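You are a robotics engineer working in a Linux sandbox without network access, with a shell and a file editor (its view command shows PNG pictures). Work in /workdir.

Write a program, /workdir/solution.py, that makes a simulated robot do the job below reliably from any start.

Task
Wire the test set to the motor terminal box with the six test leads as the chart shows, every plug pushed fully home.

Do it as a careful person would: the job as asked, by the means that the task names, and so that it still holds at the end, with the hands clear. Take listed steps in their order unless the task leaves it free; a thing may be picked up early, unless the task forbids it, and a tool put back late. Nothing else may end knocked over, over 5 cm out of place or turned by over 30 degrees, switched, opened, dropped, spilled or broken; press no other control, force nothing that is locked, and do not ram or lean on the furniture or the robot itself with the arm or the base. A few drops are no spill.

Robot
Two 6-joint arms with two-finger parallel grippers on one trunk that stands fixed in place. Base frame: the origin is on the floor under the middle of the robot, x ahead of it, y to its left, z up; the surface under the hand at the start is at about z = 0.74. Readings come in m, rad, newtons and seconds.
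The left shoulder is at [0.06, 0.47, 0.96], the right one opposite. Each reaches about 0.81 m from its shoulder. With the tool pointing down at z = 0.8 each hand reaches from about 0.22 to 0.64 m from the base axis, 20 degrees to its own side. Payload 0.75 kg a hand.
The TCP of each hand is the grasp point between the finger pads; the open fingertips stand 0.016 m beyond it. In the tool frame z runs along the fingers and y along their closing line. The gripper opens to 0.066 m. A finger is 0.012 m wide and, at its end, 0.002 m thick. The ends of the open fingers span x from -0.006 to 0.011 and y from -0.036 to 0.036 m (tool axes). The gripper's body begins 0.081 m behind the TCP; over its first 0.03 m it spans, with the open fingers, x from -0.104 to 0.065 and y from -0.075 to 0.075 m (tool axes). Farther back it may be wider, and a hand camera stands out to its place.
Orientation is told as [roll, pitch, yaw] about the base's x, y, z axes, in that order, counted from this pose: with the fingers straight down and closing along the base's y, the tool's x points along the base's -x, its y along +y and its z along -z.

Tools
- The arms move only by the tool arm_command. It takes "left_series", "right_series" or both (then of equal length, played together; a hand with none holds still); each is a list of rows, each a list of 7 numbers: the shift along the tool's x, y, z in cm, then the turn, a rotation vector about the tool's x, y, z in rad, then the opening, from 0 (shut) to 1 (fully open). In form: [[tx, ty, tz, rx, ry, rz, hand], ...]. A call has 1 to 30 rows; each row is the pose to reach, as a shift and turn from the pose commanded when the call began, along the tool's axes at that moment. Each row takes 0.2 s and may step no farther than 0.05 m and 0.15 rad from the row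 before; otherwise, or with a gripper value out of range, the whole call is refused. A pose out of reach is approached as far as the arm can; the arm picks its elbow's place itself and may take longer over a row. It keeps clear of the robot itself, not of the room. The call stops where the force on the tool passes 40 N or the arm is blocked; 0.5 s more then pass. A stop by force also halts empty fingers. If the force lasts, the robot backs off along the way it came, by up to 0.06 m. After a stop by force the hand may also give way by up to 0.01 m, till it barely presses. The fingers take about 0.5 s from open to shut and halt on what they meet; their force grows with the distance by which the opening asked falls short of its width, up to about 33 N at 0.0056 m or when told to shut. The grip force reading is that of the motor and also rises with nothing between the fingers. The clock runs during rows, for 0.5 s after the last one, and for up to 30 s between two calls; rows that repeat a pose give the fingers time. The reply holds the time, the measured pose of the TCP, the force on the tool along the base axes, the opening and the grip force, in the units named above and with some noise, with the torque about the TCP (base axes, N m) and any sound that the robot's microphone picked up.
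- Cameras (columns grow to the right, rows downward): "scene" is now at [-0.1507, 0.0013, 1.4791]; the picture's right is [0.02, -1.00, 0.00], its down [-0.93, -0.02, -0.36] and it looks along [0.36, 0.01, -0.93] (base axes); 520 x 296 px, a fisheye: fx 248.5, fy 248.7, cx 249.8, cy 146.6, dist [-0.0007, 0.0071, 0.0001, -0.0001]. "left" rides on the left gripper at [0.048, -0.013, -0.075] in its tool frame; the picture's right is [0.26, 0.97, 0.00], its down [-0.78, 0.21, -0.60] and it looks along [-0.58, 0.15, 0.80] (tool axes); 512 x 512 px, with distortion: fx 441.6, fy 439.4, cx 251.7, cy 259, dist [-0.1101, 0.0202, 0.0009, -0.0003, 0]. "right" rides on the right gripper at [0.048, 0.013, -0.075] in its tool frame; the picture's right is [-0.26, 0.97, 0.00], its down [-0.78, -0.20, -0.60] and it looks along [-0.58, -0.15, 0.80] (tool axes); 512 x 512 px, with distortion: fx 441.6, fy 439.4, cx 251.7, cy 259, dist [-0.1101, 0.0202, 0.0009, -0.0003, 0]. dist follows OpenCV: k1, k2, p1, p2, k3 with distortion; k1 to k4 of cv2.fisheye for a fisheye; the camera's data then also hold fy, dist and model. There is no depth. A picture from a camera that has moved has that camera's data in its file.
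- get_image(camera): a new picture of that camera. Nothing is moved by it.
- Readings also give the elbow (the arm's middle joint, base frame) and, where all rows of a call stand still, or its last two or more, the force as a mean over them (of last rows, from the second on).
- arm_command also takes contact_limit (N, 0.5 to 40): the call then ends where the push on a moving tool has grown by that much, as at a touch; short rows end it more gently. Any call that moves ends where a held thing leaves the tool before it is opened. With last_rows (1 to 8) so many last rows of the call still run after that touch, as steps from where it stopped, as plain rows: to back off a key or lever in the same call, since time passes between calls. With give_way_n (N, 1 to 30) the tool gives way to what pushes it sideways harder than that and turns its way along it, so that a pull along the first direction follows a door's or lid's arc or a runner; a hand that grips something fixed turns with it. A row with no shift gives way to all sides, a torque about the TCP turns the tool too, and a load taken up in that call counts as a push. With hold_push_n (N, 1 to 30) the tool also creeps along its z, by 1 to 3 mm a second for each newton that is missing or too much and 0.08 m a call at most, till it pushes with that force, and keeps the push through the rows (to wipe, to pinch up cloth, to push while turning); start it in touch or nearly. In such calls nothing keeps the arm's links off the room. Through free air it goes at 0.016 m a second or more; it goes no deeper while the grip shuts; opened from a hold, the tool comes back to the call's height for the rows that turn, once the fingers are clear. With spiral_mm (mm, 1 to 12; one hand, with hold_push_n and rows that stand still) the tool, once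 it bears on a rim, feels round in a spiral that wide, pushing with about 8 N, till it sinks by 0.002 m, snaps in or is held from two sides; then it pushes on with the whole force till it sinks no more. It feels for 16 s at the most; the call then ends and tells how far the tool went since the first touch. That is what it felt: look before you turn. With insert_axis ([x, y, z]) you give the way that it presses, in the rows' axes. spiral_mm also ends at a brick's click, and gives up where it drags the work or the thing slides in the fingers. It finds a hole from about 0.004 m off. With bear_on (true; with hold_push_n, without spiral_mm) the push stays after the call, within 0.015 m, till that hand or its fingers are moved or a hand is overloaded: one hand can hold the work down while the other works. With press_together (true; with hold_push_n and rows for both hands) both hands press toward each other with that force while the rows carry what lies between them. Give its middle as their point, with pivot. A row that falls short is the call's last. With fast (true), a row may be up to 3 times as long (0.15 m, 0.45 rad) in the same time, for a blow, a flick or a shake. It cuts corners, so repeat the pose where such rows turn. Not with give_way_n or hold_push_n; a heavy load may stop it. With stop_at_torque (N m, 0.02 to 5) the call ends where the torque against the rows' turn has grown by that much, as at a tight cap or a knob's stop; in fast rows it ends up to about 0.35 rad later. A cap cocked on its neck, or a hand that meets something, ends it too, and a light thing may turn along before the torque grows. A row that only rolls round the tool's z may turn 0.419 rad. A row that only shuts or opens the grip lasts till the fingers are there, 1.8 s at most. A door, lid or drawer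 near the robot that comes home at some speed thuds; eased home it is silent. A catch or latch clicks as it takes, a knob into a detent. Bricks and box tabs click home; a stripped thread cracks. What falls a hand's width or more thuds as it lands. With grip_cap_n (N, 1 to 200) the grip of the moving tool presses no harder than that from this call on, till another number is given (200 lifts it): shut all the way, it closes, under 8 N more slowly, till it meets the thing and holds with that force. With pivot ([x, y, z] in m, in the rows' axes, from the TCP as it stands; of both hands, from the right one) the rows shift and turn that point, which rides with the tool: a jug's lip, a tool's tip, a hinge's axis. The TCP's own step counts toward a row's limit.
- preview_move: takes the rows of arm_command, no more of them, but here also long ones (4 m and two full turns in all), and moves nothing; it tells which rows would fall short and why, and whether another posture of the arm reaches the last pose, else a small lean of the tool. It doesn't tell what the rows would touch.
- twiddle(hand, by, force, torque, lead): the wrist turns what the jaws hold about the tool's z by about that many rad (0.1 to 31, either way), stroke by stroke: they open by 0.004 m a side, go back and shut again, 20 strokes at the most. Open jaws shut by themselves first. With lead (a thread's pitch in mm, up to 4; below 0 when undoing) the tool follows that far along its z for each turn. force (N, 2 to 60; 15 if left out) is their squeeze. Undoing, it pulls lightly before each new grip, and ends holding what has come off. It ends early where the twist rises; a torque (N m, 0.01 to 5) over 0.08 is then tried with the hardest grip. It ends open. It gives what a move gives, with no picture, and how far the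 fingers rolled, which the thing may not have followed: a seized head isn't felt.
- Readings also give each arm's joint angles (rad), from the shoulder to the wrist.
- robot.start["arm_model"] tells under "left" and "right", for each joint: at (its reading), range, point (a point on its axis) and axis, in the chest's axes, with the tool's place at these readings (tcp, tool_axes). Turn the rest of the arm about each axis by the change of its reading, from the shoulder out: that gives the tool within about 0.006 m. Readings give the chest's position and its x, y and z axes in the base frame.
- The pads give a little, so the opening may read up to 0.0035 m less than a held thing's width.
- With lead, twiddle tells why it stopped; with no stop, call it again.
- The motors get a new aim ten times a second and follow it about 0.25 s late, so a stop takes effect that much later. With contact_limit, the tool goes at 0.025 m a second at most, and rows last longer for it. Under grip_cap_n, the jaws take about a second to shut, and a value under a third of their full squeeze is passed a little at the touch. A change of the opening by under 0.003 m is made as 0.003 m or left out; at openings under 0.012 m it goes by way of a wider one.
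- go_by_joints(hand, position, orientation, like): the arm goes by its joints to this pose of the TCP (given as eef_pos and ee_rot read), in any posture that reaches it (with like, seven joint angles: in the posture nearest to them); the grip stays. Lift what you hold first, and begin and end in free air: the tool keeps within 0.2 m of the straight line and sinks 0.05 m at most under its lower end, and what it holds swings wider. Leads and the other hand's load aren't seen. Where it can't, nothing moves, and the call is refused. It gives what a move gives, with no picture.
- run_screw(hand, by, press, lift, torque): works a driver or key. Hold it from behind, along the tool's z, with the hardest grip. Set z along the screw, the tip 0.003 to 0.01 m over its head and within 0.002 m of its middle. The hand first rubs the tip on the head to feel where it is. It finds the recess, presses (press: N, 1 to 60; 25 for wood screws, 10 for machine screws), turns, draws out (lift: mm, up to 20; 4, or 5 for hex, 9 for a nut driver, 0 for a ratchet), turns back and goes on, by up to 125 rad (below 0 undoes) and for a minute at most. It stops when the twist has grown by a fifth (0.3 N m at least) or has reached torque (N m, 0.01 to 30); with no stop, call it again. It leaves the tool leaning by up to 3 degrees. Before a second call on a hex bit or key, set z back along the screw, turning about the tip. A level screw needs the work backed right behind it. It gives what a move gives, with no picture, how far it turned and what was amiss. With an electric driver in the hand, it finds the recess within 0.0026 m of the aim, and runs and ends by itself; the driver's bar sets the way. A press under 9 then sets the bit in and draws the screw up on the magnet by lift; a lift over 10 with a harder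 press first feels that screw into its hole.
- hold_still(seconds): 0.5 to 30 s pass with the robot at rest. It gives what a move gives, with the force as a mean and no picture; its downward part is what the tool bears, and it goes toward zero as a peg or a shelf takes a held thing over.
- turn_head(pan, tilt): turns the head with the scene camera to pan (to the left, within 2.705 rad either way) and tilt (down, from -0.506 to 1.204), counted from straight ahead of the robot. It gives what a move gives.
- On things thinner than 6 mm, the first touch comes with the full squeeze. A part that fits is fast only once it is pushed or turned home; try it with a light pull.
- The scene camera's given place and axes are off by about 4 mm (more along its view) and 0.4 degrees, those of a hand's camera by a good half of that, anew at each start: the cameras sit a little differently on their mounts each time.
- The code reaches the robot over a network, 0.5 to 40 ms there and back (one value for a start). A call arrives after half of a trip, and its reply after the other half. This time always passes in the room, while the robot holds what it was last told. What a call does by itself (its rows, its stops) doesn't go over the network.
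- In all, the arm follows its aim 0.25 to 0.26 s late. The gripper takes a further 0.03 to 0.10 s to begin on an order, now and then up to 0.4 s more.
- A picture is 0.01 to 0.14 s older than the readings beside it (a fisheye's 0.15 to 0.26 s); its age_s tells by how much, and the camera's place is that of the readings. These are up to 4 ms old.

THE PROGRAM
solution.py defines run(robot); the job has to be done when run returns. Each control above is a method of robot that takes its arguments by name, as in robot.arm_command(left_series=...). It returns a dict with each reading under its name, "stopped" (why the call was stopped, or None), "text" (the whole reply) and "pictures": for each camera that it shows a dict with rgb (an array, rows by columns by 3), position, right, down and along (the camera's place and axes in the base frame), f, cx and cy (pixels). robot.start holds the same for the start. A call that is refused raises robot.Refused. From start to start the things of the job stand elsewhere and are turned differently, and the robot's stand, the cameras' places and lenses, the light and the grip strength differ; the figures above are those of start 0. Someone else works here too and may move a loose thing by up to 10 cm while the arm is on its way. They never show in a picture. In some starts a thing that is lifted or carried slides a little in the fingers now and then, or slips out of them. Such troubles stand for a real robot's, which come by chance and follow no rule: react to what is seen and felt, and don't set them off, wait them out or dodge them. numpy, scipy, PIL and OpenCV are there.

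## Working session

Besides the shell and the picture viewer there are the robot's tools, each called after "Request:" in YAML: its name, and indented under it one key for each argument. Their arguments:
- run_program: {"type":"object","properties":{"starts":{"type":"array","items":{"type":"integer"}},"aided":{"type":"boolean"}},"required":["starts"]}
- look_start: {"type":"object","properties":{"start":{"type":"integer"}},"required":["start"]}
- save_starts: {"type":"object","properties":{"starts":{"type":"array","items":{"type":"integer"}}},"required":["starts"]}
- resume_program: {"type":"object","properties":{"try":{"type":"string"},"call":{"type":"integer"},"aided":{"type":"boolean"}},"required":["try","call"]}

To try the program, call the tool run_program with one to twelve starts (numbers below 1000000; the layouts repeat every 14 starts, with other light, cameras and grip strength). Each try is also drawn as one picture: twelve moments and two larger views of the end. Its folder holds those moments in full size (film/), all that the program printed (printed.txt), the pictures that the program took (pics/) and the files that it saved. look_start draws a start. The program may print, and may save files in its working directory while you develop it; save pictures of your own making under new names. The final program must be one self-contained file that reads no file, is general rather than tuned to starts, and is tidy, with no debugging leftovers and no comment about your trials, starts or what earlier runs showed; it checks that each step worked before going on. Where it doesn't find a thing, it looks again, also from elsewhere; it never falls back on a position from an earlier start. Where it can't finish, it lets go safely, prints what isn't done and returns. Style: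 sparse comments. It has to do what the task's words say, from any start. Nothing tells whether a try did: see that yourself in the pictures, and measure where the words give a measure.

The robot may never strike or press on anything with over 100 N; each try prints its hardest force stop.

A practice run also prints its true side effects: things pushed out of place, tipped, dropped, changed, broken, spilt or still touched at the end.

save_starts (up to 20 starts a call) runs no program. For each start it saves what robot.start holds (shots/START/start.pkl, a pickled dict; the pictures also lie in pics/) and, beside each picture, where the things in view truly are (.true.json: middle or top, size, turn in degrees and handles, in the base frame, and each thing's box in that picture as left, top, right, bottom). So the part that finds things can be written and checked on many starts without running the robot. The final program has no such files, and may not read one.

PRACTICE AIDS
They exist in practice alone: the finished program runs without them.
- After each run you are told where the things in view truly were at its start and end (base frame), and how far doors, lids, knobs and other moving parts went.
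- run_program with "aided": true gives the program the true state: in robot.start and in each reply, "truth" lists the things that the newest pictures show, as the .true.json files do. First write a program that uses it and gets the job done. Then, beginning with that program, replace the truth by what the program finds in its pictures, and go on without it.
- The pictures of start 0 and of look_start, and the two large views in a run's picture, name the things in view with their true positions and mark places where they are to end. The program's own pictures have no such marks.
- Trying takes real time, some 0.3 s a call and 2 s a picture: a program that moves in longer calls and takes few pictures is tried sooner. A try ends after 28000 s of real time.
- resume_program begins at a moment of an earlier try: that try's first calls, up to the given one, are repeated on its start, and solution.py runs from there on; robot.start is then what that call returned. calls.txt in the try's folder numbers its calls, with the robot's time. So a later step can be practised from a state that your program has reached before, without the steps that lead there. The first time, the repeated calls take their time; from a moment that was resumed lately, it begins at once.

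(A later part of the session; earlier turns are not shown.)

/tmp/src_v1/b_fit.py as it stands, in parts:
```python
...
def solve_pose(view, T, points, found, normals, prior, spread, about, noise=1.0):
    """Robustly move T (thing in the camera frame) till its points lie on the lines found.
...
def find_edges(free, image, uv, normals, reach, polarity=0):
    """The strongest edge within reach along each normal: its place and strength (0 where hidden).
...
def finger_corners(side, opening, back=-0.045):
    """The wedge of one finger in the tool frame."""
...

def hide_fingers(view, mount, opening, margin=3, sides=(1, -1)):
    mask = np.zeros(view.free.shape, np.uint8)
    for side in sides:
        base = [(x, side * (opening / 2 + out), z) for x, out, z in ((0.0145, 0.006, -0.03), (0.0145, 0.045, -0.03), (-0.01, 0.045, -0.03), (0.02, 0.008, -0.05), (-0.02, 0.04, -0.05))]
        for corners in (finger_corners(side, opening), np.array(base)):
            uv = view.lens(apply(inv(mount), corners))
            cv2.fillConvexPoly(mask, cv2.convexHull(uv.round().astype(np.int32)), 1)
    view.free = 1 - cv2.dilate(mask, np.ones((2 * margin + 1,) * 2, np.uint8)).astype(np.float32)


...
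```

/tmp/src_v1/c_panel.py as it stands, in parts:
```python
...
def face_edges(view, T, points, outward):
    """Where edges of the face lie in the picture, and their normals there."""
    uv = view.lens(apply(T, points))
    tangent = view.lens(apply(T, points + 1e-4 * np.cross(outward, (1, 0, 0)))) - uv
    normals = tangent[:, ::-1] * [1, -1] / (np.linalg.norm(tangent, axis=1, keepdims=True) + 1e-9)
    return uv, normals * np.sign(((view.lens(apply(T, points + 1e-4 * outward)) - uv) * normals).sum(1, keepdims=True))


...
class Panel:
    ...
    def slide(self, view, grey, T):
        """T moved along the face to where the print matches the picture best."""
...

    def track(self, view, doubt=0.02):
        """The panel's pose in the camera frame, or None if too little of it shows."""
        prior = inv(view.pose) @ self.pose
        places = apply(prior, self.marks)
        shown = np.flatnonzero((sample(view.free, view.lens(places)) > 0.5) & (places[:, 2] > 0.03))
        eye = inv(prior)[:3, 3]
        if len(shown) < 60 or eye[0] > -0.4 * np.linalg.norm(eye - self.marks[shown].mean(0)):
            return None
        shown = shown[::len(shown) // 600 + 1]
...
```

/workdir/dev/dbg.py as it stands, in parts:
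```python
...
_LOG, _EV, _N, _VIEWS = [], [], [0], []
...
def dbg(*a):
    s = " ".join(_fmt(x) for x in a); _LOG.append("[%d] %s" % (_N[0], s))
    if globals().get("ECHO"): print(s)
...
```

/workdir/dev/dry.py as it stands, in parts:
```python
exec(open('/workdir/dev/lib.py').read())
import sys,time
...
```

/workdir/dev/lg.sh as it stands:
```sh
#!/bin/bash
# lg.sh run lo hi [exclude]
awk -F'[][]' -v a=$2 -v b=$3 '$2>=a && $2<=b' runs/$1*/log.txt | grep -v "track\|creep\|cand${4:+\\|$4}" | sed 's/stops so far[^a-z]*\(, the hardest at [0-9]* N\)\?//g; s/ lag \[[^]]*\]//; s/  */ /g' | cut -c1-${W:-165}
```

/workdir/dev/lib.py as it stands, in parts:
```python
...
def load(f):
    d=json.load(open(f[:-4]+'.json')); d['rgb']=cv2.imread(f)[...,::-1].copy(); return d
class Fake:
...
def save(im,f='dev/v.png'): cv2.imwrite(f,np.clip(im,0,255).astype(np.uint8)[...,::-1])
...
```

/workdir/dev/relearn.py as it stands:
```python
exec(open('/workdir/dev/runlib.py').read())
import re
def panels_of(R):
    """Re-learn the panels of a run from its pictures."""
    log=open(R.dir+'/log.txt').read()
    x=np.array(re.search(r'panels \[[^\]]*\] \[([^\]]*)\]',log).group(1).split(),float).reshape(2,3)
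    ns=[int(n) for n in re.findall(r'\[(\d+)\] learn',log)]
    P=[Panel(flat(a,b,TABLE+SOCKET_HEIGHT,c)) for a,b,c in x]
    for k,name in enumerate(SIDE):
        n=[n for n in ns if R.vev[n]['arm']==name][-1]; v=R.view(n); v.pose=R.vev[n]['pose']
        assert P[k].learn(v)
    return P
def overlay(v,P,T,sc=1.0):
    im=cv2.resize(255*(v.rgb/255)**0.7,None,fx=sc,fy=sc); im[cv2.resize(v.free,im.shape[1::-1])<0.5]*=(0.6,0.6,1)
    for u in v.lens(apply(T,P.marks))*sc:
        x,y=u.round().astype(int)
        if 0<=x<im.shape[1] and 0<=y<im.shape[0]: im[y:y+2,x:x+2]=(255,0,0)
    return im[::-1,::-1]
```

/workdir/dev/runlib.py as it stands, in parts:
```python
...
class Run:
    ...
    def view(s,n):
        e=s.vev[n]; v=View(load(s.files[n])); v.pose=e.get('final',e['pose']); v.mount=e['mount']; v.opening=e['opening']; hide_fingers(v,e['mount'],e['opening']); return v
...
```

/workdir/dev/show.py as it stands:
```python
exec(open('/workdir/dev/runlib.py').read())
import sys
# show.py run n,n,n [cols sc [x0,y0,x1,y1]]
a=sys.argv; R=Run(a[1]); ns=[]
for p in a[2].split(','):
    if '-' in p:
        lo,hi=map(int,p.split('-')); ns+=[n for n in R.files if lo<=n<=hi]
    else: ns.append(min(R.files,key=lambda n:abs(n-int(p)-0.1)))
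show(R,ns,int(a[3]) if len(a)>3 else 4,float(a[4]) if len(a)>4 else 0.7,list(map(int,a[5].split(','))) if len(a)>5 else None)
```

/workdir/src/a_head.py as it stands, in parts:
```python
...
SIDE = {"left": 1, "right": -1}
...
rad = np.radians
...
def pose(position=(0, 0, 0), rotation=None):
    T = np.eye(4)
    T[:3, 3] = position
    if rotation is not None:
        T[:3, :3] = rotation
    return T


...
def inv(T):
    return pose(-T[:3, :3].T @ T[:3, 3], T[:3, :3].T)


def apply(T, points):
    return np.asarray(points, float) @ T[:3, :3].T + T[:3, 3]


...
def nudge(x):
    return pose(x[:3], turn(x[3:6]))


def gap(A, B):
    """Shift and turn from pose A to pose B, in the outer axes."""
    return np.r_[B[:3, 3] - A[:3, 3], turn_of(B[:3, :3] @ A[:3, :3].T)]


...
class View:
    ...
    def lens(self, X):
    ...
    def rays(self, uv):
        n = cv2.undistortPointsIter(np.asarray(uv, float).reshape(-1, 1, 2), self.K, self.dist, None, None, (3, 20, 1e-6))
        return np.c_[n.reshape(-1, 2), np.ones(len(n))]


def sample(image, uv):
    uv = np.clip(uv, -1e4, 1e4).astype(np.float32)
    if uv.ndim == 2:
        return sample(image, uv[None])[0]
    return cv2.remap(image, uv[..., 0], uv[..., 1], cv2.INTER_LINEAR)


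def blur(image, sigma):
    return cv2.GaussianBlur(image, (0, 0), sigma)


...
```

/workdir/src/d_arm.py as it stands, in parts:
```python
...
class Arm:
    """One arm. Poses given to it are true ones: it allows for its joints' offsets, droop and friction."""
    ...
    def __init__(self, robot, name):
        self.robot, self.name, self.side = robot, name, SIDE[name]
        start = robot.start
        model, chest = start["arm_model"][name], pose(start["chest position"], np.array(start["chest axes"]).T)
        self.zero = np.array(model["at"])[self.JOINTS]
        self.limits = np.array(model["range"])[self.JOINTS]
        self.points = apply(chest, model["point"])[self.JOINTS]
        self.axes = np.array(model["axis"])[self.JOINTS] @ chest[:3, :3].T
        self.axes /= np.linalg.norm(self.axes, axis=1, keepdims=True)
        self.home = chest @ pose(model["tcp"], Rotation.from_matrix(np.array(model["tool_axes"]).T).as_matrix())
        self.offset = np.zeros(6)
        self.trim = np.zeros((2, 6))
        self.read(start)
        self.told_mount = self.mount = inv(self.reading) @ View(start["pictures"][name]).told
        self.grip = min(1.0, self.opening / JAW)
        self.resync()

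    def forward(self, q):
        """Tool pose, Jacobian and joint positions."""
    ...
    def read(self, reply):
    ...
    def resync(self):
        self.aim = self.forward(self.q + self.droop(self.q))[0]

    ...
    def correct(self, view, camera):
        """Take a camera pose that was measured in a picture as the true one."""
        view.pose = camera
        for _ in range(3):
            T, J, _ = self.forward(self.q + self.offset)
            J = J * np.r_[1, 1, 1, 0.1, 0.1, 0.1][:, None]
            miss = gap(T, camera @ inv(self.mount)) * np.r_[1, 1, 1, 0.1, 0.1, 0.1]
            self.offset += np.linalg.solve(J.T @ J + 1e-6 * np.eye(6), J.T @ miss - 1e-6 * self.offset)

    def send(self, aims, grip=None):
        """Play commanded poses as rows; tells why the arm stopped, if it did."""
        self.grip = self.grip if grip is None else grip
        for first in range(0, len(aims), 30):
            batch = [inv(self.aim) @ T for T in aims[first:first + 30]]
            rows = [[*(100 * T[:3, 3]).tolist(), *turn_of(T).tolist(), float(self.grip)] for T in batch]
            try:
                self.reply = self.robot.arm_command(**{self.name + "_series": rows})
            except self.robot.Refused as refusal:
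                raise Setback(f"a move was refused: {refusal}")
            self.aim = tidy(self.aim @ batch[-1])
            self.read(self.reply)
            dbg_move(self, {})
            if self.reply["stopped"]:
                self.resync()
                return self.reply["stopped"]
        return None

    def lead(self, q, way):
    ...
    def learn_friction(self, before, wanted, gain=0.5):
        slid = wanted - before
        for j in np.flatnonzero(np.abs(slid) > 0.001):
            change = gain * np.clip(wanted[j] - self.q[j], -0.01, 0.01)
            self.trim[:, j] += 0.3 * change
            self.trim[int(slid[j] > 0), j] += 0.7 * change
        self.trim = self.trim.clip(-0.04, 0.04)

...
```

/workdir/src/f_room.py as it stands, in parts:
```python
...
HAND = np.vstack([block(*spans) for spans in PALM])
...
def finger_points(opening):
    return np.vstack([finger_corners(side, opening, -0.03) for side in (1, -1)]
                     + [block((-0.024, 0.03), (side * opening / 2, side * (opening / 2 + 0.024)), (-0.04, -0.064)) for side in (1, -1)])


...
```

```bash
cd /workdir && cat > dev/t23.py <<'E'
exec(open('/workdir/dev/lib.py').read())
import re,collections
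import matplotlib
D=pickle.load(open('runs/013_start0/prev.pkl','rb')); A={n:Arm(Fake(0),n) for n in SIDE}
print(collections.Counter(re.sub(r'[\d.]+(, \d+)*','#',t)[:110] for _,_,t in D).most_common(6))
G=[];B=[]
for name,path,t in D:
    m=re.search(r'row (\d+): (.*?);',t); a=A[name]
    k=int(m.group(1))-1 if m else len(path)
    if t.startswith('REF'): continue
    def feat(q):
        T,_,P=a.forward(q); F=np.vstack([P[[1,2,4]],T[:3,3],T[:3,0],T[:3,1]]); F[:,1]*=a.side; return F
    G+=[feat(q) for q in path[max(0,k-4):k]]
    if m and 'body' in m.group(2): B.append(feat(path[k]))
G,B=np.array(G),np.array(B); print(len(G),len(B)); pickle.dump((G,B),open('/tmp/body.pkl','wb'))
im=np.full((600,1500,3),255,np.uint8)
for j,(i,nm) in enumerate(((1,'elbow'),(2,'wrist'),(3,'tcp'))):
    for X,c in ((G,(0,160,0)),(B,(255,0,0))):
        for F in X:
            cv2.circle(im,(int(500*j+50+F[i,0]*1000),int(400-F[i,1]*600)),2,c,-1)
    for x in (0,0.1,0.2,0.3): cv2.line(im,(int(500*j+50+x*1000),0),(int(500*j+50+x*1000),600),(0,0,0))
    cv2.line(im,(0,400),(1500,400),(0,0,0))
save(im)
print(np.round(B[::max(1,len(B)//14),1:4].reshape(-1,9),3))
E
sed -i '/import matplotlib/d' dev/t23.py; python dev/t23.py
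```

```text
[('every row is in reach', 428), ("left hand would fall short: row # (row #: the arm would meet the robot's body; short by # m and # rad; no clea", 36), ("right hand would fall short: row # (row #: the arm would meet the robot's body; short by # m and # rad; no cle", 35), ('left hand would fall short: row # (row #: joint # at its end (# is at the shoulder); short by # m and # rad; a', 11), ('right hand would fall short: row # (row #: joint # at its end (# is at the shoulder); short by # m and # rad; ', 9), ('left hand would fall short: row # (row #: joint # at its end (# is at the shoulder); short by # m and # rad; n', 1)]
2080 71
[[ 0.133  0.242  1.15   0.21   0.003  0.986  0.239 -0.065  0.801]
 [ 0.174  0.377  1.228  0.224  0.336  0.936  0.267  0.422  0.761]
 [ 0.151  0.338  1.221  0.232  0.222  0.956  0.233  0.22   0.757]
 [ 0.136  0.235  1.141  0.206  0.017  0.948  0.236  0.083  0.762]
 [ 0.114  0.236  1.15   0.162  0.029  0.938  0.265  0.039  0.768]
 [ 0.151  0.328  1.215  0.233  0.199  0.957  0.222  0.079  0.797]
 [ 0.119  0.448  1.259  0.252  0.399  0.995  0.224  0.353  0.803]
 [ 0.134  0.236  1.143  0.204  0.016  0.951  0.254  0.016  0.758]
 [ 0.127  0.265  1.177  0.188  0.081  0.949  0.256  0.103  0.762]
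 [ 0.105  0.219  1.129  0.141  0.013  0.913  0.269 -0.012  0.762]
 [ 0.111  0.306  1.213  0.155  0.166  0.951  0.29   0.132  0.809]
 [ 0.127  0.24   1.151  0.187  0.036  0.939  0.262  0.09   0.762]
 [ 0.133  0.305  1.207  0.186  0.187  0.936  0.266  0.246  0.763]
 [ 0.104  0.256  1.174  0.146  0.054  0.956  0.273  0.03   0.805]
 [ 0.146  0.276  1.181  0.227  0.096  0.955  0.258  0.042  0.765]]
```

View /workdir/dev/v.png

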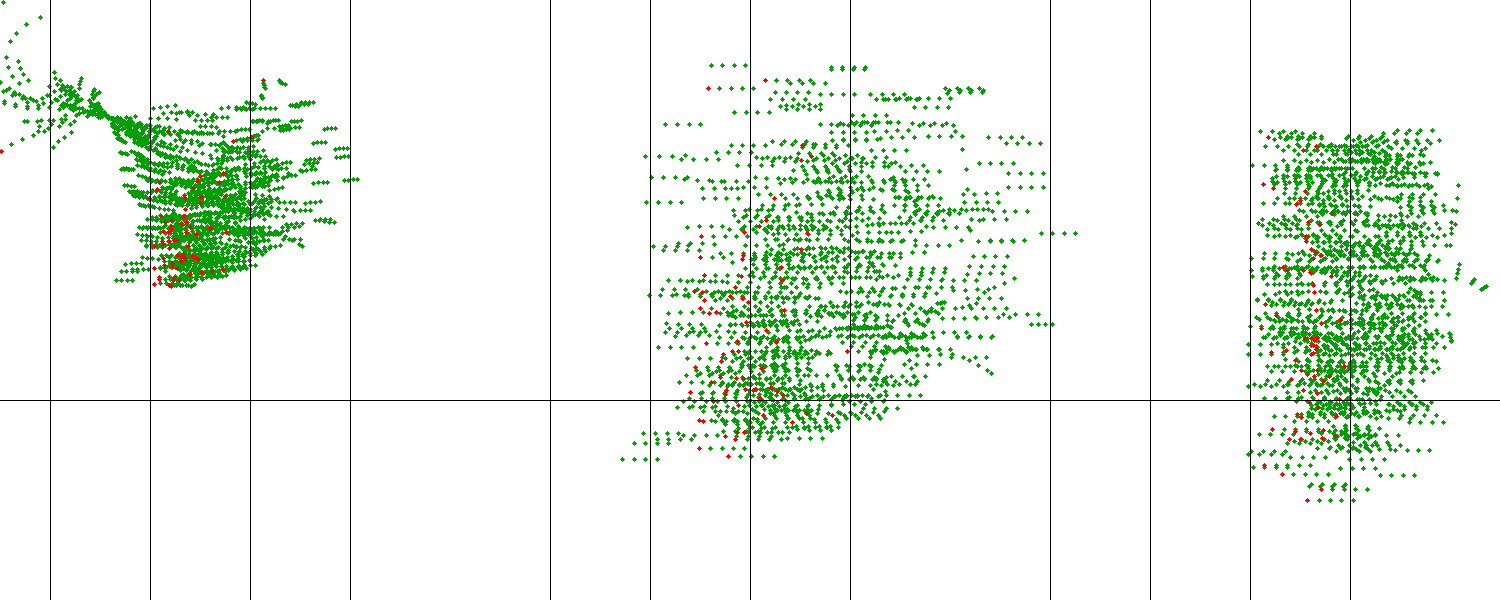

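```bash
cd /workdir && cat > dev/t24.py <<'E'
exec(open('/workdir/dev/lib.py').read())
G,B=pickle.load(open('/tmp/body.pkl','rb'))
def pts(F,H):
    x,y=F[4],F[5]; z=F[3]-F[2]; z/=np.linalg.norm(z)
    return F[3]+H@np.array([x,y,z])
H=np.vstack([HAND,finger_points(0.066)])
PG=np.array([pts(F,H) for F in G]);PB=np.array([pts(F,H) for F in B])
def d(P,x0,z0):
    b=np.stack([P[...,0]-x0,P[...,2]-z0],-1); return (np.linalg.norm(b.clip(0),axis=-1)+b.max(-1).clip(max=0)).min(1)
res=[]
for x0 in np.arange(0.1,0.24,0.01):
    for z0 in np.arange(0.76,1.0,0.01):
        g,b=d(PG,x0,z0),d(PB,x0,z0); t=np.percentile(b,97); res.append(((g<t).mean(),x0,z0,t,b.max(),b.min()))
for r in sorted(res)[:6]: print(np.round(r,3))
_,x0,z0,t,_,_=sorted(res)[0]
b=d(PB,x0,z0); print(np.sort(b).round(3)); print(np.percentile(d(PG,x0,z0),[0,0.5,1,2,5]))
k=np.argsort(-b)[:4]; print(B[k,1:5].reshape(-1,12).round(2))
E
python dev/t24.py; python - <<'E'
import pickle,re
D=pickle.load(open('/workdir/runs/013_start0/prev.pkl','rb'))
for n,p,t in [x for x in D if 'joint' in x[2]][:6]:
    k=int(re.search(r'row (\d+): ',t).group(1))-1; print(n,p[k].round(2),re.search(r'joint \d',t).group(0),p[0].round(2))
E
```

```text
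[ 0.038  0.18   0.83   0.002  0.034 -0.027]
[ 0.038  0.19   0.84  -0.008  0.022 -0.037]
[ 0.038  0.2    0.85  -0.018  0.011 -0.047]
[ 0.038  0.21   0.86  -0.028  0.001 -0.057]
[ 0.038  0.22   0.87  -0.038 -0.009 -0.067]
[ 0.038  0.23   0.88  -0.048 -0.019 -0.077]
[-0.027 -0.027 -0.026 -0.022 -0.022 -0.021 -0.021 -0.019 -0.019 -0.018 -0.018 -0.018 -0.016 -0.016 -0.015 -0.015 -0.014 -0.014 -0.014 -0.013 -0.013 -0.012 -0.012 -0.012 -0.012 -0.012 -0.011 -0.011
 -0.011 -0.01  -0.01  -0.01  -0.009 -0.009 -0.009 -0.009 -0.008 -0.008 -0.008 -0.007 -0.007 -0.007 -0.007 -0.006 -0.006 -0.006 -0.005 -0.005 -0.005 -0.005 -0.005 -0.004 -0.004 -0.004 -0.003 -0.003
 -0.002 -0.002 -0.002 -0.002 -0.002 -0.002 -0.001 -0.     0.     0.001  0.001  0.001  0.002  0.015  0.034]
[-0.0166 -0.0104 -0.0067 -0.0032  0.004 ]
[[-0.05  0.41  1.24  0.16  0.52  1.05  0.22  0.44  0.88 -0.5   0.69 -0.51]
 [ 0.12  0.45  1.26  0.25  0.4   1.    0.22  0.35  0.8   0.94 -0.35 -0.05]
 [ 0.12  0.26  1.18  0.17  0.08  0.95  0.29  0.    0.81 -0.08  0.86 -0.51]
 [ 0.14  0.35  1.23  0.19  0.28  0.94  0.28  0.31  0.77 -0.47  0.88 -0.07]]
left [ 0.83  0.68  1.56  0.12  1.04 -2.42] joint 6 [ 0.84  0.37  1.67 -0.22  0.96  0.81]
left [ 1.02  0.75  1.36 -0.12  1.53 -2.03] joint 6 [ 0.85  0.37  1.66 -0.23  0.99  0.81]
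left [ 0.57  0.48  1.29  0.2   1.85 -2.58] joint 6 [ 0.83  0.36  1.65 -0.22  1.    0.81]
left [ 0.68  0.38  2.16 -0.95  0.77 -1.85] joint 6 [ 0.84  0.35  1.7  -0.27  0.95  0.82]
left [ 0.69  0.74  1.49  0.15  1.29 -2.68] joint 6 [ 0.83  0.37  1.66 -0.22  0.97  0.81]
left [ 0.84  1.08  0.81 -0.02  1.62 -2.38] joint 6 [ 0.84  0.38  1.64 -0.23  0.98  0.81]
```

```bash
cd /workdir && cat > dev/t25.py <<'E'
import glob,re,numpy as np
rows=[]
for f in glob.glob('/workdir/runs/012_*/log.txt'):
    L=open(f).read().split('\n')
    ins={l.split(']')[0] for l in L if re.match(r'\[\d+\] (tip|feel|push)',l)}
    for l in L:
        m=re.match(r'(\[\d+)\] track (\w+) (\d+) (\d+) ([\d.e-]+) ([\d.e-]+) ([\d.e-]+) \[(.*)\]',l)
        if m:
            g=np.array(m.group(8).split(),float); rows.append((m.group(1) in ins,int(m.group(3)),float(m.group(5)),float(m.group(6)),np.linalg.norm(g[:3]),np.linalg.norm(g[3:])))
r=np.array(rows)
for ins in (1,0):
    x=r[r[:,0]==ins]; print('insertion' if ins else 'other')
    for lo,hi in ((.45,.55),(.55,.6),(.6,.65),(.65,.7),(.7,.8),(.8,1.01)):
        y=x[(x[:,2]>=lo)&(x[:,2]<hi)]
        if len(y): print(lo,len(y),'cross',np.percentile(y[:,3],[0,5,50]).round(),'n',np.percentile(y[:,1],[0,5,50]).round(),'shift',np.percentile(y[:,4],[50,90,100]).round(1),'rot',np.percentile(y[:,5],[50,90,100]).round())
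E
python dev/t25.py
```

```text
insertion
0.45 7 cross [77. 79. 88.] n [372. 380. 451.] shift [0.3 0.5 0.6] rot [1. 2. 3.]
0.55 24 cross [ 80.  81. 101.] n [347. 347. 467.] shift [0.3 0.5 0.9] rot [1. 2. 4.]
0.6 47 cross [ 83.  84. 103.] n [377. 405. 458.] shift [0.3 0.4 0.7] rot [1. 2. 8.]
0.65 90 cross [ 61.  74. 111.] n [305. 315. 461.] shift [0.2 0.6 1.1] rot [1. 2. 5.]
0.7 433 cross [ 66.  99. 130.] n [305. 346. 446.] shift [0.3 0.5 4.7] rot [ 1.  2. 40.]
0.8 386 cross [ 84. 113. 151.] n [322. 350. 438.] shift [0.3 0.5 0.9] rot [1. 2. 8.]
other
0.45 10 cross [ 0.  0. 33.] n [104. 165. 367.] shift [15.1 36.6 39.1] rot [ 32.  83. 137.]
0.55 5 cross [ 0. 10. 83.] n [214. 243. 380.] shift [ 1.1 21.3 34.6] rot [ 9. 41. 56.]
0.6 13 cross [ 2.  5. 74.] n [ 64.  90. 339.] shift [1.8 6.8 8.4] rot [12. 24. 69.]
0.65 57 cross [ 16.  56. 120.] n [ 99. 282. 482.] shift [ 0.9  3.3 19.4] rot [ 3. 12. 22.]
0.7 297 cross [  0.  82. 138.] n [ 63. 327. 474.] shift [ 1.4 10.3 31.5] rot [ 3. 10. 93.]
0.8 1575 cross [  2.  62. 188.] n [ 60. 230. 514.] shift [ 2.1  7.7 46. ] rot [  6.  16. 159.]
```

```bash
cd /workdir && python dev/show.py 012_start5 576-620,660-712 10 0.3; dev/lg.sh 012_start5 576 622 "refit\|hover" | grep -v "mv.*op 0.0\(24\|6\)" | cut -c1-130| head -24; cp dev/v.png dev/v2.png; python dev/show.py 012_start4 524-536,666-700 10 0.3;  dev/lg.sh 012_start4 668 678 "refit" | cut -c1-190; dev/lg.sh 012_start3 970 987 "refit\|held" | cut -c1-130
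```

```text
[576] plugs white []
[578] plugs white [([333.0, -31.0], 0, 0.77)]
[578] == direct white right [ 0.3331 -0.0315] 0 (1, 5)
[584] landed [ 1.9 0.5 -1.3]
[585] landed [ 1.6 0.9 -4.7]
[586] landed [ 1. 0. -6.7]
[587] mv right [320.3 -27.8 758.2] q [1.2, 0.77, 1.55, -0.68, 0.79, 1.8] F [-0.5 -0.1 6.7] op 0.0151 
[588] mv right [320.2 -27.3 758.2] q [1.2, 0.77, 1.55, -0.68, 0.79, 1.79] F [-0. -0.8 4.9] op 0.0238 
[588] !! setback the fingers did not close on the white plug alone
[589] mv right [252. -27. 871.1] q [1.34, 0.5, 1.6, -0.55, 1.03, 1.72] F [-0. -0.4 -4.3] op 0.0239 
[591] plugs white []
[593] plugs white [([333.0, -33.0], 0, 0.77)]
[593] == direct white right [ 0.3331 -0.0335] 0 (1, 5)
[594] mv right [321. -34.1 797.2] q [1.12, 0.68, 1.49, -0.33, 0.88, 1.4] F [-2.6 -5.2 2.3] op 0.0239 
[596] mv right [320.2 -33.1 782.4] q [1.12, 0.71, 1.49, -0.33, 0.86, 1.43] F [-1.1 -3.2 2.3] op 0.0239 
[598] mv right [323.1 -33.3 761.9] q [1.11, 0.75, 1.48, -0.33, 0.83, 1.42] F [-3.9 -6.7 2.5] op 0.0239 
[598] landed [-1.2 -0.4 -1.5]
[599] mv right [324.4 -33.2 758.6] q [1.11, 0.76, 1.48, -0.33, 0.82, 1.43] F [-4. -6.8 2.8] op 0.0239 
[599] landed [ 0. -0.2 -4.8]
[600] mv right [325.5 -33.3 755.8] q [1.11, 0.77, 1.48, -0.34, 0.81, 1.43] F [-2.8 -5.7 2.6] op 0.0239 
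[600] landed [ 1.2 -0.4 -7.5]
[601] mv right [325.4 -33.3 755.8] q [1.11, 0.77, 1.48, -0.34, 0.81, 1.43] F [-2.7 -6.4 2.8] op 0.0142 
[602] !! setback the fingers did not close on the white plug alone
[605] plugs white []
[668] plugs blue [([317.0, 249.0], -7, 0.93)]
[668] == direct blue left [0.3174 0.2487] -7 (1, 3)
[669] mv left [291. 251.6 793.3] q [0.93, 0.2, 2.45, -1.0, 0.38, 1.76] F [-3. 2.9 2.2] op 0.0239 
[670] hover [310.2 249. 752.7] -5.815 0.007169
[671] mv left [292.4 250.2 779.8] q [0.93, 0.26, 2.44, -1.09, 0.35, 1.88] F [-3. 3.2 3.4] op 0.0239 
[672] hover [311.1 247.6 751.2] -5.222 0.00166
[673] mv left [301.6 247.6 761.6] q [0.91, 0.34, 2.42, -1.26, 0.34, 2.04] F [-3.2 2.4 3.8] op 0.0239 
[673] landed [ 0.8 -0.9 -1.1]
[674] mv left [302.1 247.7 757.9] q [0.91, 0.35, 2.42, -1.32, 0.33, 2.11] F [-2.5 0.5 6.1] op 0.0239 
[674] landed [ 1.4 -0.8 -4.8]
[675] mv left [302.2 247.2 757.8] q [0.91, 0.36, 2.42, -1.34, 0.34, 2.14] F [-12.7 8.8 23.2] op 0.0251 
[675] landed [ 1.4 -1.3 -4.9]
[676] mv left [302.5 247.8 757.9] q [0.91, 0.36, 2.42, -1.34, 0.34, 2.14] F [-13.5 10.2 25.5] op 0.0194 stopped in row 1 (left hand): the force on the tool passed it
[677] mv left [302.7 247.7 758. ] q [0.91, 0.36, 2.42, -1.33, 0.34, 2.13] F [ 0.2 -1.7 -0.3] op 0.0243 
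[677] !! setback the fingers did not close on the blue plug alone
[678] mv left [249. 253.7 876.9] q [1.08, -0.14, 2.47, -0.57, 0.68, 1.44] F [ 0. 0.5 -4.7] op 0.0243 
[970] mv right [ 272.1 -167. 885.3] q [0.99, 0.19, 1.94, -0.07, 1.02, 0.72] F [ 3.9 5.3 -1.6] op 0.0659 
[971] plugs green [([332.0, -163.0], 23, 0.93)]
[971] == direct green right [ 0.3318 -0.1627] 23 (0, 3)
[972] mv right [ 302.4 -173.3 792.7] q [1.07, 0.33, 2.29, -1.38, 0.33, 1.9] F [-2.5 -3.2 3.4] op 0.0238 
[973] hover [ 330.5 -164.7 746.9] 23.36 0.002453
[974] mv right [ 311.7 -172.7 773.5] q [1.04, 0.39, 2.28, -1.46, 0.29, 1.95] F [-2.5 -3.2 3.3] op 0.0238 
[975] hover [ 329.9 -163.5 746.5] 23.18 0.001388
[976] mv right [ 319.3 -166.9 755.8] q [1.03, 0.46, 2.24, -1.61, 0.28, 2.1] F [-3.5 -3.4 5.3] op 0.0239 
[976] landed [-0. 1.1 -2.1]
[977] mv right [ 319.4 -166.3 755.6] q [1.03, 0.46, 2.24, -1.63, 0.29, 2.13] F [ -9.6 -10.3 18.6] op 0.0246 
[977] landed [ 0.1 1.7 -2.2]
[978] mv right [ 321.2 -166.4 755.5] q [1.03, 0.47, 2.24, -1.61, 0.3, 2.11] F [-6.5 -8.7 14.3] op 0.0127 
[979] mv right [ 297.5 -178. 800.8] q [1.07, 0.27, 2.32, -1.23, 0.32, 1.75] F [ 2.9 3.7 -5. ] op 0.0127 
[981] mv right [449.2 59.7 821.2] q [1.04, 0.9, 1.04, -0.37, 0.66, 1.32] F [-6. -9.1 1.1] op 0.0127 
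[983] mv right [416.3 60.6 832. ] q [1.09, 0.83, 1.14, -0.42, 0.67, 1.41] F [ 5.7 11.1 -3.1] op 0.0127 
[985] mv right [388.1 62.1 865.4] q [1.14, 0.73, 1.21, -0.44, 0.71, 1.45] F [ 5.7 10.3 -2.3] op 0.0127 
[986] !! setback the panel is hidden
[987] mv right [338.9 68.1 786.7] q [1.27, 1.03, 0.88, -0.5, 1.13, 1.41] F [ -4.4 -12.3 2. ] op 0.0127 
```

View /workdir/dev/v2.png

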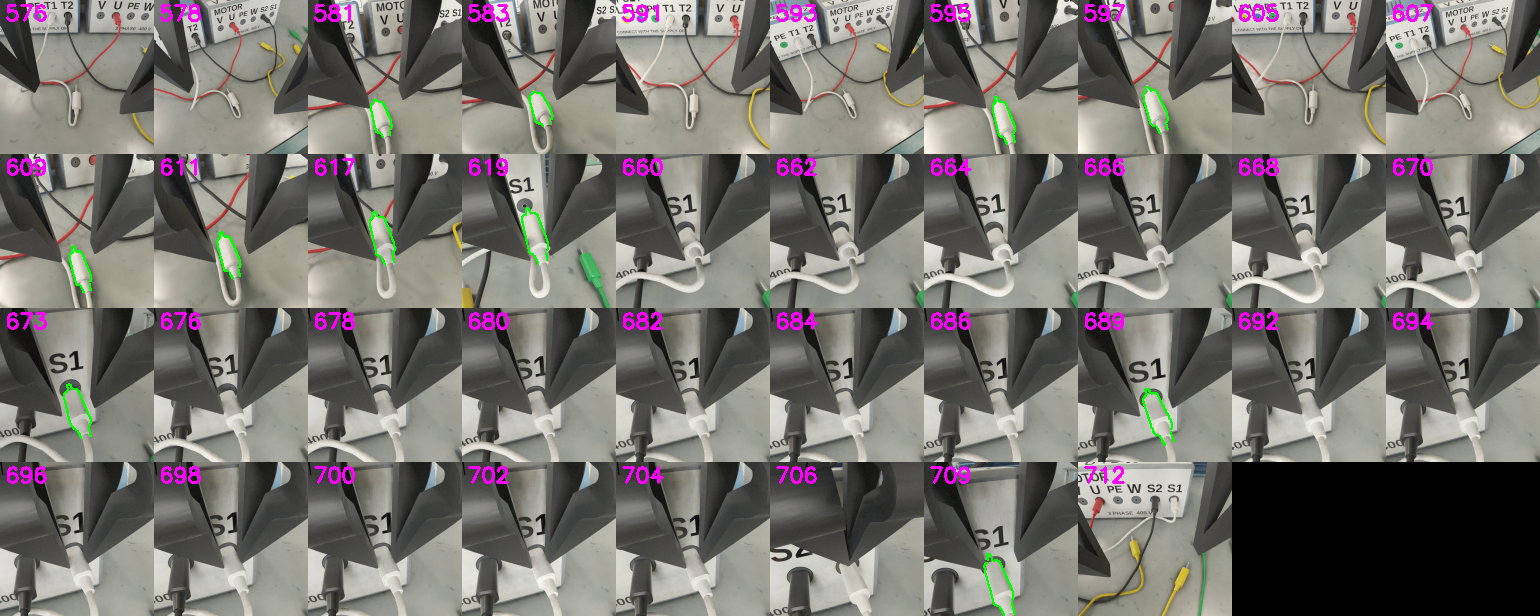

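View /workdir/dev/v.png

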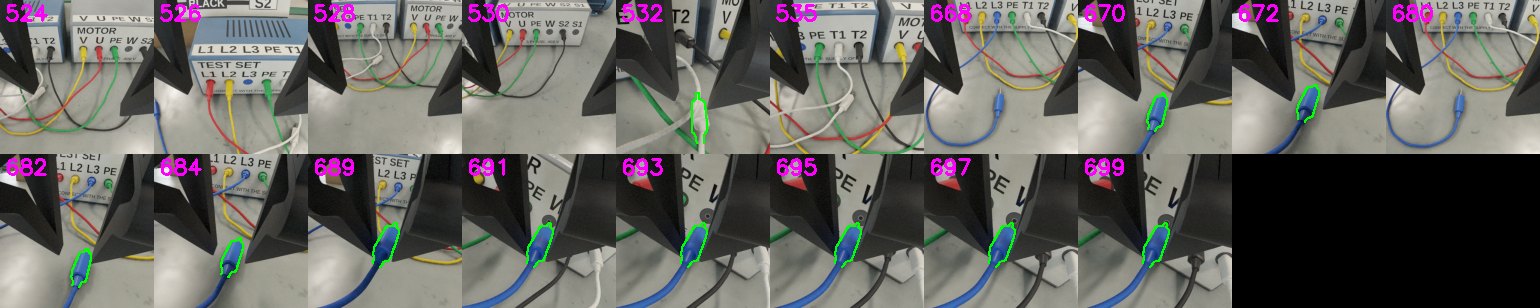

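```bash
cd /workdir && dev/lg.sh 012_start1 384 409 "held\|seat " | cut -c1-150; dev/lg.sh 012_start1 576 592 "held\|seat " | cut -c1-150
```

```text
[384] tip -0.011 [-10. 2. 1.1]
[385] mv left [499. 84.5 811.6] q [0.73, 0.86, 1.06, -0.01, 1.07, 0.67] F [-9.4 7.7 1.1] op 0.0118 
[386] tip -0.005 [-5.4 -0.3 1.7]
[387] mv left [503.8 85.1 810. ] q [0.72, 0.88, 1.03, -0.0, 1.08, 0.67] F [-9.6 7.7 1.6] op 0.0118 
[388] tip -0.001 [-0.8686 0.6167 -0.1113]
[389] mv left [506.6 84.5 810.6] q [0.72, 0.89, 1.01, -0.0, 1.09, 0.66] F [-10.9 8.2 0.5] op 0.0118 
[390] feel 0 [ 1.2 -0.1 1. ] [-10.9 8.2 0.5]
[391] mv left [508.2 84.7 810.6] q [0.72, 0.9, 0.99, -0.0, 1.1, 0.66] F [-12.4 8.9 0.3] op 0.0118 
[392] feel 1 [3.2 0.2 0.5] [-12.4 8.9 0.3]
[393] mv left [508.4 84.7 810.6] q [0.72, 0.9, 0.99, 0.0, 1.11, 0.66] F [-14.8 10.4 -2.9] op 0.0118 
[394] feel 2 [3.2 0.2 0.5] [-14.8 10.4 -2.9]
[395] mv left [508.6 84.7 811.9] q [0.72, 0.9, 0.98, 0.0, 1.11, 0.67] F [-9. 5.5 -5.7] op 0.0118 
[396] feel 3 [3.5 0.2 2. ] [-9. 5.5 -5.7]
[397] mv left [509.8 85.1 810.7] q [0.72, 0.9, 0.99, 0.0, 1.1, 0.65] F [-8. 3.6 5.5] op 0.0118 
[398] feel 4 [ 4.7 -0. 0.4] [-8. 3.6 5.5]
[399] mv left [510.8 84.2 810. ] q [0.71, 0.91, 0.97, 0.0, 1.12, 0.65] F [-20.2 11.1 2.1] op 0.0118 
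[400] push 7 5.695 [-20.2 11.1 2.1]
[401] mv left [513.2 84.5 809.7] q [0.71, 0.93, 0.94, 0.01, 1.13, 0.64] F [-25.1 10.8 0.1] op 0.0118 
[402] push 13 7.927 [-25.1 10.8 0.1]
[403] mv left [513.3 84.2 809.7] q [0.71, 0.94, 0.91, 0.01, 1.16, 0.64] F [-31.2 11.9 2. ] op 0.0118 
[404] push 18 8.016 [-31.2 11.9 2. ]
[405] mv left [513. 85.8 809.5] q [0.71, 0.95, 0.9, 0.01, 1.18, 0.63] F [-37.6 14.9 1.7] op 0.0118 stopped in row 4 (left hand): the force on the tool
[406] push 22 8.433 [-37.6 14.9 1.7]
[407] mv left [513.3 84.9 809.1] q [0.71, 0.95, 0.9, 0.01, 1.18, 0.63] F [-3.2 2.5 -0.8] op 0.0118 
[408] mv left [513.3 84.6 809.2] q [0.71, 0.95, 0.9, 0.01, 1.18, 0.63] F [-2.8 2.4 0.1] op 0.0238 
[409] == seated white (0, 4) 0.008003
[576] mv right [492. -41.4 806.3] q [0.9, 0.87, 1.13, -0.5, 0.87, 1.22] F [-7.3 -8.5 2. ] op 0.0118 
[577] tip -0.005 [-5.3 -1.1 -0.5]
[578] mv right [496.9 -39. 806.3] q [0.89, 0.89, 1.12, -0.49, 0.86, 1.2] F [-5.6 -6.4 1.4] op 0.0118 
[579] tip -0.001 [-1. 1.3 -0.3]
[580] mv right [499.4 -41.3 806.6] q [0.88, 0.89, 1.11, -0.48, 0.87, 1.19] F [-6.3 -5.8 0.8] op 0.0118 
[581] feel 0 [ 1.3 -0.8 0.2] [-6.3 -5.8 0.8]
[582] mv right [500.8 -40.7 806.2] q [0.88, 0.89, 1.1, -0.48, 0.87, 1.19] F [-8.6 -8. 0.7] op 0.0118 
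[583] feel 1 [ 3.1 -0.4 -0.3] [-8.6 -8. 0.7]
[584] mv right [502.1 -40.6 805.7] q [0.88, 0.9, 1.09, -0.48, 0.88, 1.18] F [-9.2 -7.9 0.8] op 0.0118 
[585] feel 2 [ 4.3 -0.3 -0.6] [-9.2 -7.9 0.8]
[586] mv right [504.9 -40.8 805.8] q [0.88, 0.91, 1.07, -0.48, 0.88, 1.17] F [-13. -8.3 -0.1] op 0.0118 
[587] push 7 7.313 [-13. -8.3 -0.1]
[588] mv right [507.9 -40.9 806.1] q [0.87, 0.91, 1.06, -0.47, 0.88, 1.16] F [-18. -7.6 0.1] op 0.0118 
[589] push 13 10.1 [-18. -7.6 0.1]
[590] mv right [510.2 -40.9 806.3] q [0.87, 0.91, 1.06, -0.47, 0.88, 1.15] F [-23.3 -8.9 0.5] op 0.0118 
[591] push 18 12.03 [-23.3 -8.9 0.5]
[592] mv right [511.6 -41.1 806.6] q [0.86, 0.92, 1.05, -0.47, 0.88, 1.15] F [-25. -6.9 0.1] op 0.0118 
```

```bash
cd /workdir && cp -r src /tmp/src_v2 && python - <<'E'
import re
def sub(f,old,new,count=1):
    s=open(f).read(); assert s.count(old)>=1,(f,old[:60]); open(f,'w').write(s.replace(old,new,count))
# ---- masks
sub('src/b_fit.py','''def hide_fingers(view, mount, opening, margin=3, sides=(1, -1)):
    mask = np.zeros(view.free.shape, np.uint8)
    for side in sides:
        base = [(x, side * (opening / 2 + out), z) for x, out, z in ((0.0145, 0.006, -0.03), (0.0145, 0.045, -0.03), (-0.01, 0.045, -0.03), (0.02, 0.008, -0.05), (-0.02, 0.04, -0.05))]
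        for corners in (finger_corners(side, opening), np.array(base)):
            uv = view.lens(apply(inv(mount), corners))
            cv2.fillConvexPoly(mask, cv2.convexHull(uv.round().astype(np.int32)), 1)
    view.free = 1 - cv2.dilate(mask, np.ones((2 * margin + 1,) * 2, np.uint8)).astype(np.float32)
''','''def not_hidden(view, T, solids, margin=3):
    """A mask of what these convex solids, at pose T in the camera frame, leave to be seen."""
    mask = np.zeros(view.free.shape, np.uint8)
    for corners in solids:
        cv2.fillConvexPoly(mask, cv2.convexHull(view.lens(apply(T, corners)).round().astype(np.int32)), 1)
    return 1 - cv2.dilate(mask, np.ones((2 * margin + 1,) * 2, np.uint8)).astype(np.float32)


def hide_fingers(view, mount, opening, margin=3, sides=(1, -1)):
    root = np.array([(0.0145, 0.006, -0.03), (0.0145, 0.045, -0.03), (-0.01, 0.045, -0.03), (0.02, 0.008, -0.05), (-0.02, 0.04, -0.05)])
    solids = [finger_corners(side, opening) for side in sides] + [(root + (0, opening / 2, 0)) * (1, side, 1) for side in sides]
    view.free = not_hidden(view, inv(mount), solids, margin)
''')
# ---- tracker
s=open('src/c_panel.py').read(); i=s.index('    def track(self')
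open('src/c_panel.py','w').write(s[:i]+'''    def fit(self, view, image, marks, T, prior, doubt):
        """Refine a pose by the print's edges; also tells the share of them that was found."""
        points, outward = self.marks[marks], self.darker[marks]
        size = view.K[0, 0] / np.median(apply(prior, points)[:, 2])
        for reach in (0.003, 0.002, 0.001, 0.0007):
            uv, normals = face_edges(view, T, points, outward)
            found, strength = find_edges(view.free, image, uv, normals, max(1.5, reach * size), 1)
            keep = strength * size > 4000
            if keep.sum() < 40:
                return T, 0
            T, miss = solve_pose(view, T, points[keep], found[keep], normals[keep], prior,
                                 np.r_[[doubt / 4 + 0.001] * 3, [doubt] * 3], np.eye(4), max(0.6, 0.0004 * size))
        good = normals[keep][miss < max(0.6, 0.00035 * size)]
        pinned = np.linalg.eigvalsh(good.T @ good)[0] > 40
        return T, pinned * len(good) / max(1, (sample(view.free, uv) > 0.99).sum())

    def track(self, view, doubt):
        """The panel's pose in the camera frame, or None if too little of it shows. doubt is the hand's likely error in rad."""
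        prior = inv(view.pose) @ self.pose
        places = apply(prior, self.marks)
        shown = np.flatnonzero((sample(view.free, view.lens(places)) > 0.5) & (places[:, 2] > 0.03))
        eye = inv(prior)[:3, 3]
        if len(shown) < 120 or eye[0] > -0.4 * np.linalg.norm(eye - self.marks[shown].mean(0)):
            return None
        middle, marks, grey = places[shown].mean(0), shown[::len(shown) // 600 + 1], view.rgb.min(2)
        soft = blur(grey, np.sqrt(max((0.0007 * view.K[0, 0] / middle[2]) ** 2 - 0.5, 0.2)))
        spread, steps = 0.002 + doubt * (0.1 + middle[2]), np.diag([0.008] * 3 + [0.05] * 3)
        starts = [np.zeros(6)] + [sign * steps[k] * times for k, times in ((2, 1), (5, 1), (2, 2), (3, 1), (4, 1)) for sign in (1, -1)]
        best = (0.47, None)
        for k, start in enumerate([None] + starts):
            T = prior if start is None else self.slide(view, grey, pose(middle) @ nudge(start) @ pose(-middle) @ prior)
            T, share = self.fit(view, soft, marks, T, prior, doubt if k < 2 else max(doubt, 0.02))
            stray = np.linalg.norm(apply(T @ inv(prior), middle) - middle) / spread
            dbg("track", k, len(marks), share, stray, gap(prior, T) * 1e3)
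            best = max(best, (share - 0.025 * stray - 0.002 * stray ** 2, T), key=lambda choice: choice[0])
            if best[0] > (0.6 if k == 0 and stray < 0.5 else 0.7):
                break
        return best[1]

''')
# ---- arm
f='src/d_arm.py'
sub(f,'''        self.offset = np.zeros(6)
''','''        self.offset = np.zeros(6)
        self.offsets = []
''')
sub(f,'''            self.offset += np.linalg.solve(J.T @ J + 1e-6 * np.eye(6), J.T @ miss - 1e-6 * self.offset)
''','''            self.offset += np.linalg.solve(J.T @ J + 1e-6 * np.eye(6), J.T @ miss - 1e-6 * self.offset)
        if not self.offsets or np.abs(self.q - self.offsets[-1][0]).max() > 0.25:
            self.offsets.append((self.q, self.offset.copy()))

    def expect(self, q):
        """Take the joint offsets that were measured in postures like this one."""
        if self.offsets:
            postures, offsets = map(np.array, zip(*self.offsets))
            weights = np.exp(-(((postures - q) * (1, 1, 1, 0.5, 0.5, 0.3)) ** 2).sum(1) / 0.18) + 0.01
            self.offset = weights @ offsets / weights.sum()
''')
sub(f,'''            if self.reply["stopped"]:
                self.resync()
                return self.reply["stopped"]
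        return None
''','''            if self.reply["stopped"] or "out of reach" in self.reply["text"]:
                self.resync()
                return True
        return False

    def heard(self, *sounds):
        return any(sound in line for line in self.reply["text"].splitlines() if line.startswith("heard") for sound in sounds)
''')
sub(f,'"""Play commanded poses as rows; tells why the arm stopped, if it did."""','"""Play commanded poses as rows; tells whether the arm was stopped or fell short."""')
sub(f,'''        for j in np.flatnonzero(np.abs(slid) > 0.001):''','''        for j in np.flatnonzero((np.abs(slid) > 0.001) & (np.abs(wanted - self.q).max() < 0.05)):''')
E
cat > dev/t26.py <<'E'
exec(open('/workdir/dev/relearn.py').read())
import time,sys
from multiprocessing import Pool
def one(s):
    R=Run(f'012_start{s}'); P=panels_of(R); log=open(R.dir+'/log.txt').read(); rng=np.random.default_rng(s); out=[]
    good=[int(n) for n,sh,cr in re.findall(r'\[(\d+)\] track \w+ \d+ \d+ ([\d.]+) ([\d.]+)',log) if float(sh)>0.7 and float(cr)>60 and int(n)>25]
    for n in rng.choice(good,40,replace=False):
        v=R.view(n); truth=v.pose.copy(); ahead=apply(truth,(0,0,0.15)); p=min(P,key=lambda p:np.linalg.norm(p.pose[:3,3]-ahead))
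        T0=p.track(v,0.004)
        if T0 is None: out.append((-1,0,0,0)); continue
        for lvl,(st,sr) in enumerate(((0.002,0.008),(0.005,0.025))):
            tool=truth@inv(v.mount); v.pose=tool@nudge(np.r_[rng.normal(0,st,3),rng.normal(0,sr,3)])@v.mount
            t=time.time(); T=p.track(v,0.02); dt=time.time()-t
            c=apply(inv(T0),v.rays([[256,256]])[0]*0.15); c[0]=0
            out.append((lvl,T is None,0 if T is None else np.linalg.norm(apply(T,c)-apply(T0,c))*1e3,dt))
    return out
with Pool(2) as p: r=np.array(sum(p.map(one,range(6)),[]),float)
print('untracked',(r[:,0]==-1).sum())
for l in (0,1):
    x=r[r[:,0]==l]; print(l,len(x),'none',x[:,1].sum(),'err>2',(x[:,2]>2).sum(),'>5',(x[:,2]>5).sum(),'time',x[:,3].mean().round(2),x[:,3].max().round(2))
R=Run('012_start0'); P=panels_of(R)
for n in (767,769,771,779):
    v=R.view(n); v.pose=R.vev[n]['pose']; _LOG.clear(); T=P[1].track(v,0.02); print(n,T is not None,max(_LOG,key=lambda l:float(l.split()[4])),len(_LOG))
E
python dev/t26.py
```

```text
untracked 7
0 233 none 0.0 err>2 0 >5 0 time 0.04 0.37
1 233 none 1.0 err>2 2 >5 1 time 0.07 0.35
767 True [0] track 6 304 0.9147 1.881 [  5.5   6.   11.4 -13.7  -7.7 -11.2] 7
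769 True [0] track 6 579 0.8571 1.749 [  6.6   7.   10.1 -19.1  -3.6  -9.8] 7
771 True [0] track 6 578 0.9008 3.099 [ -5.8  -0.8  21.8  44.  -14.4  -7.8] 7
779 True [0] track 6 525 0.8323 3.295 [-6.6  0.1 21.2 46.1 -6.3 -6.4] 7
```

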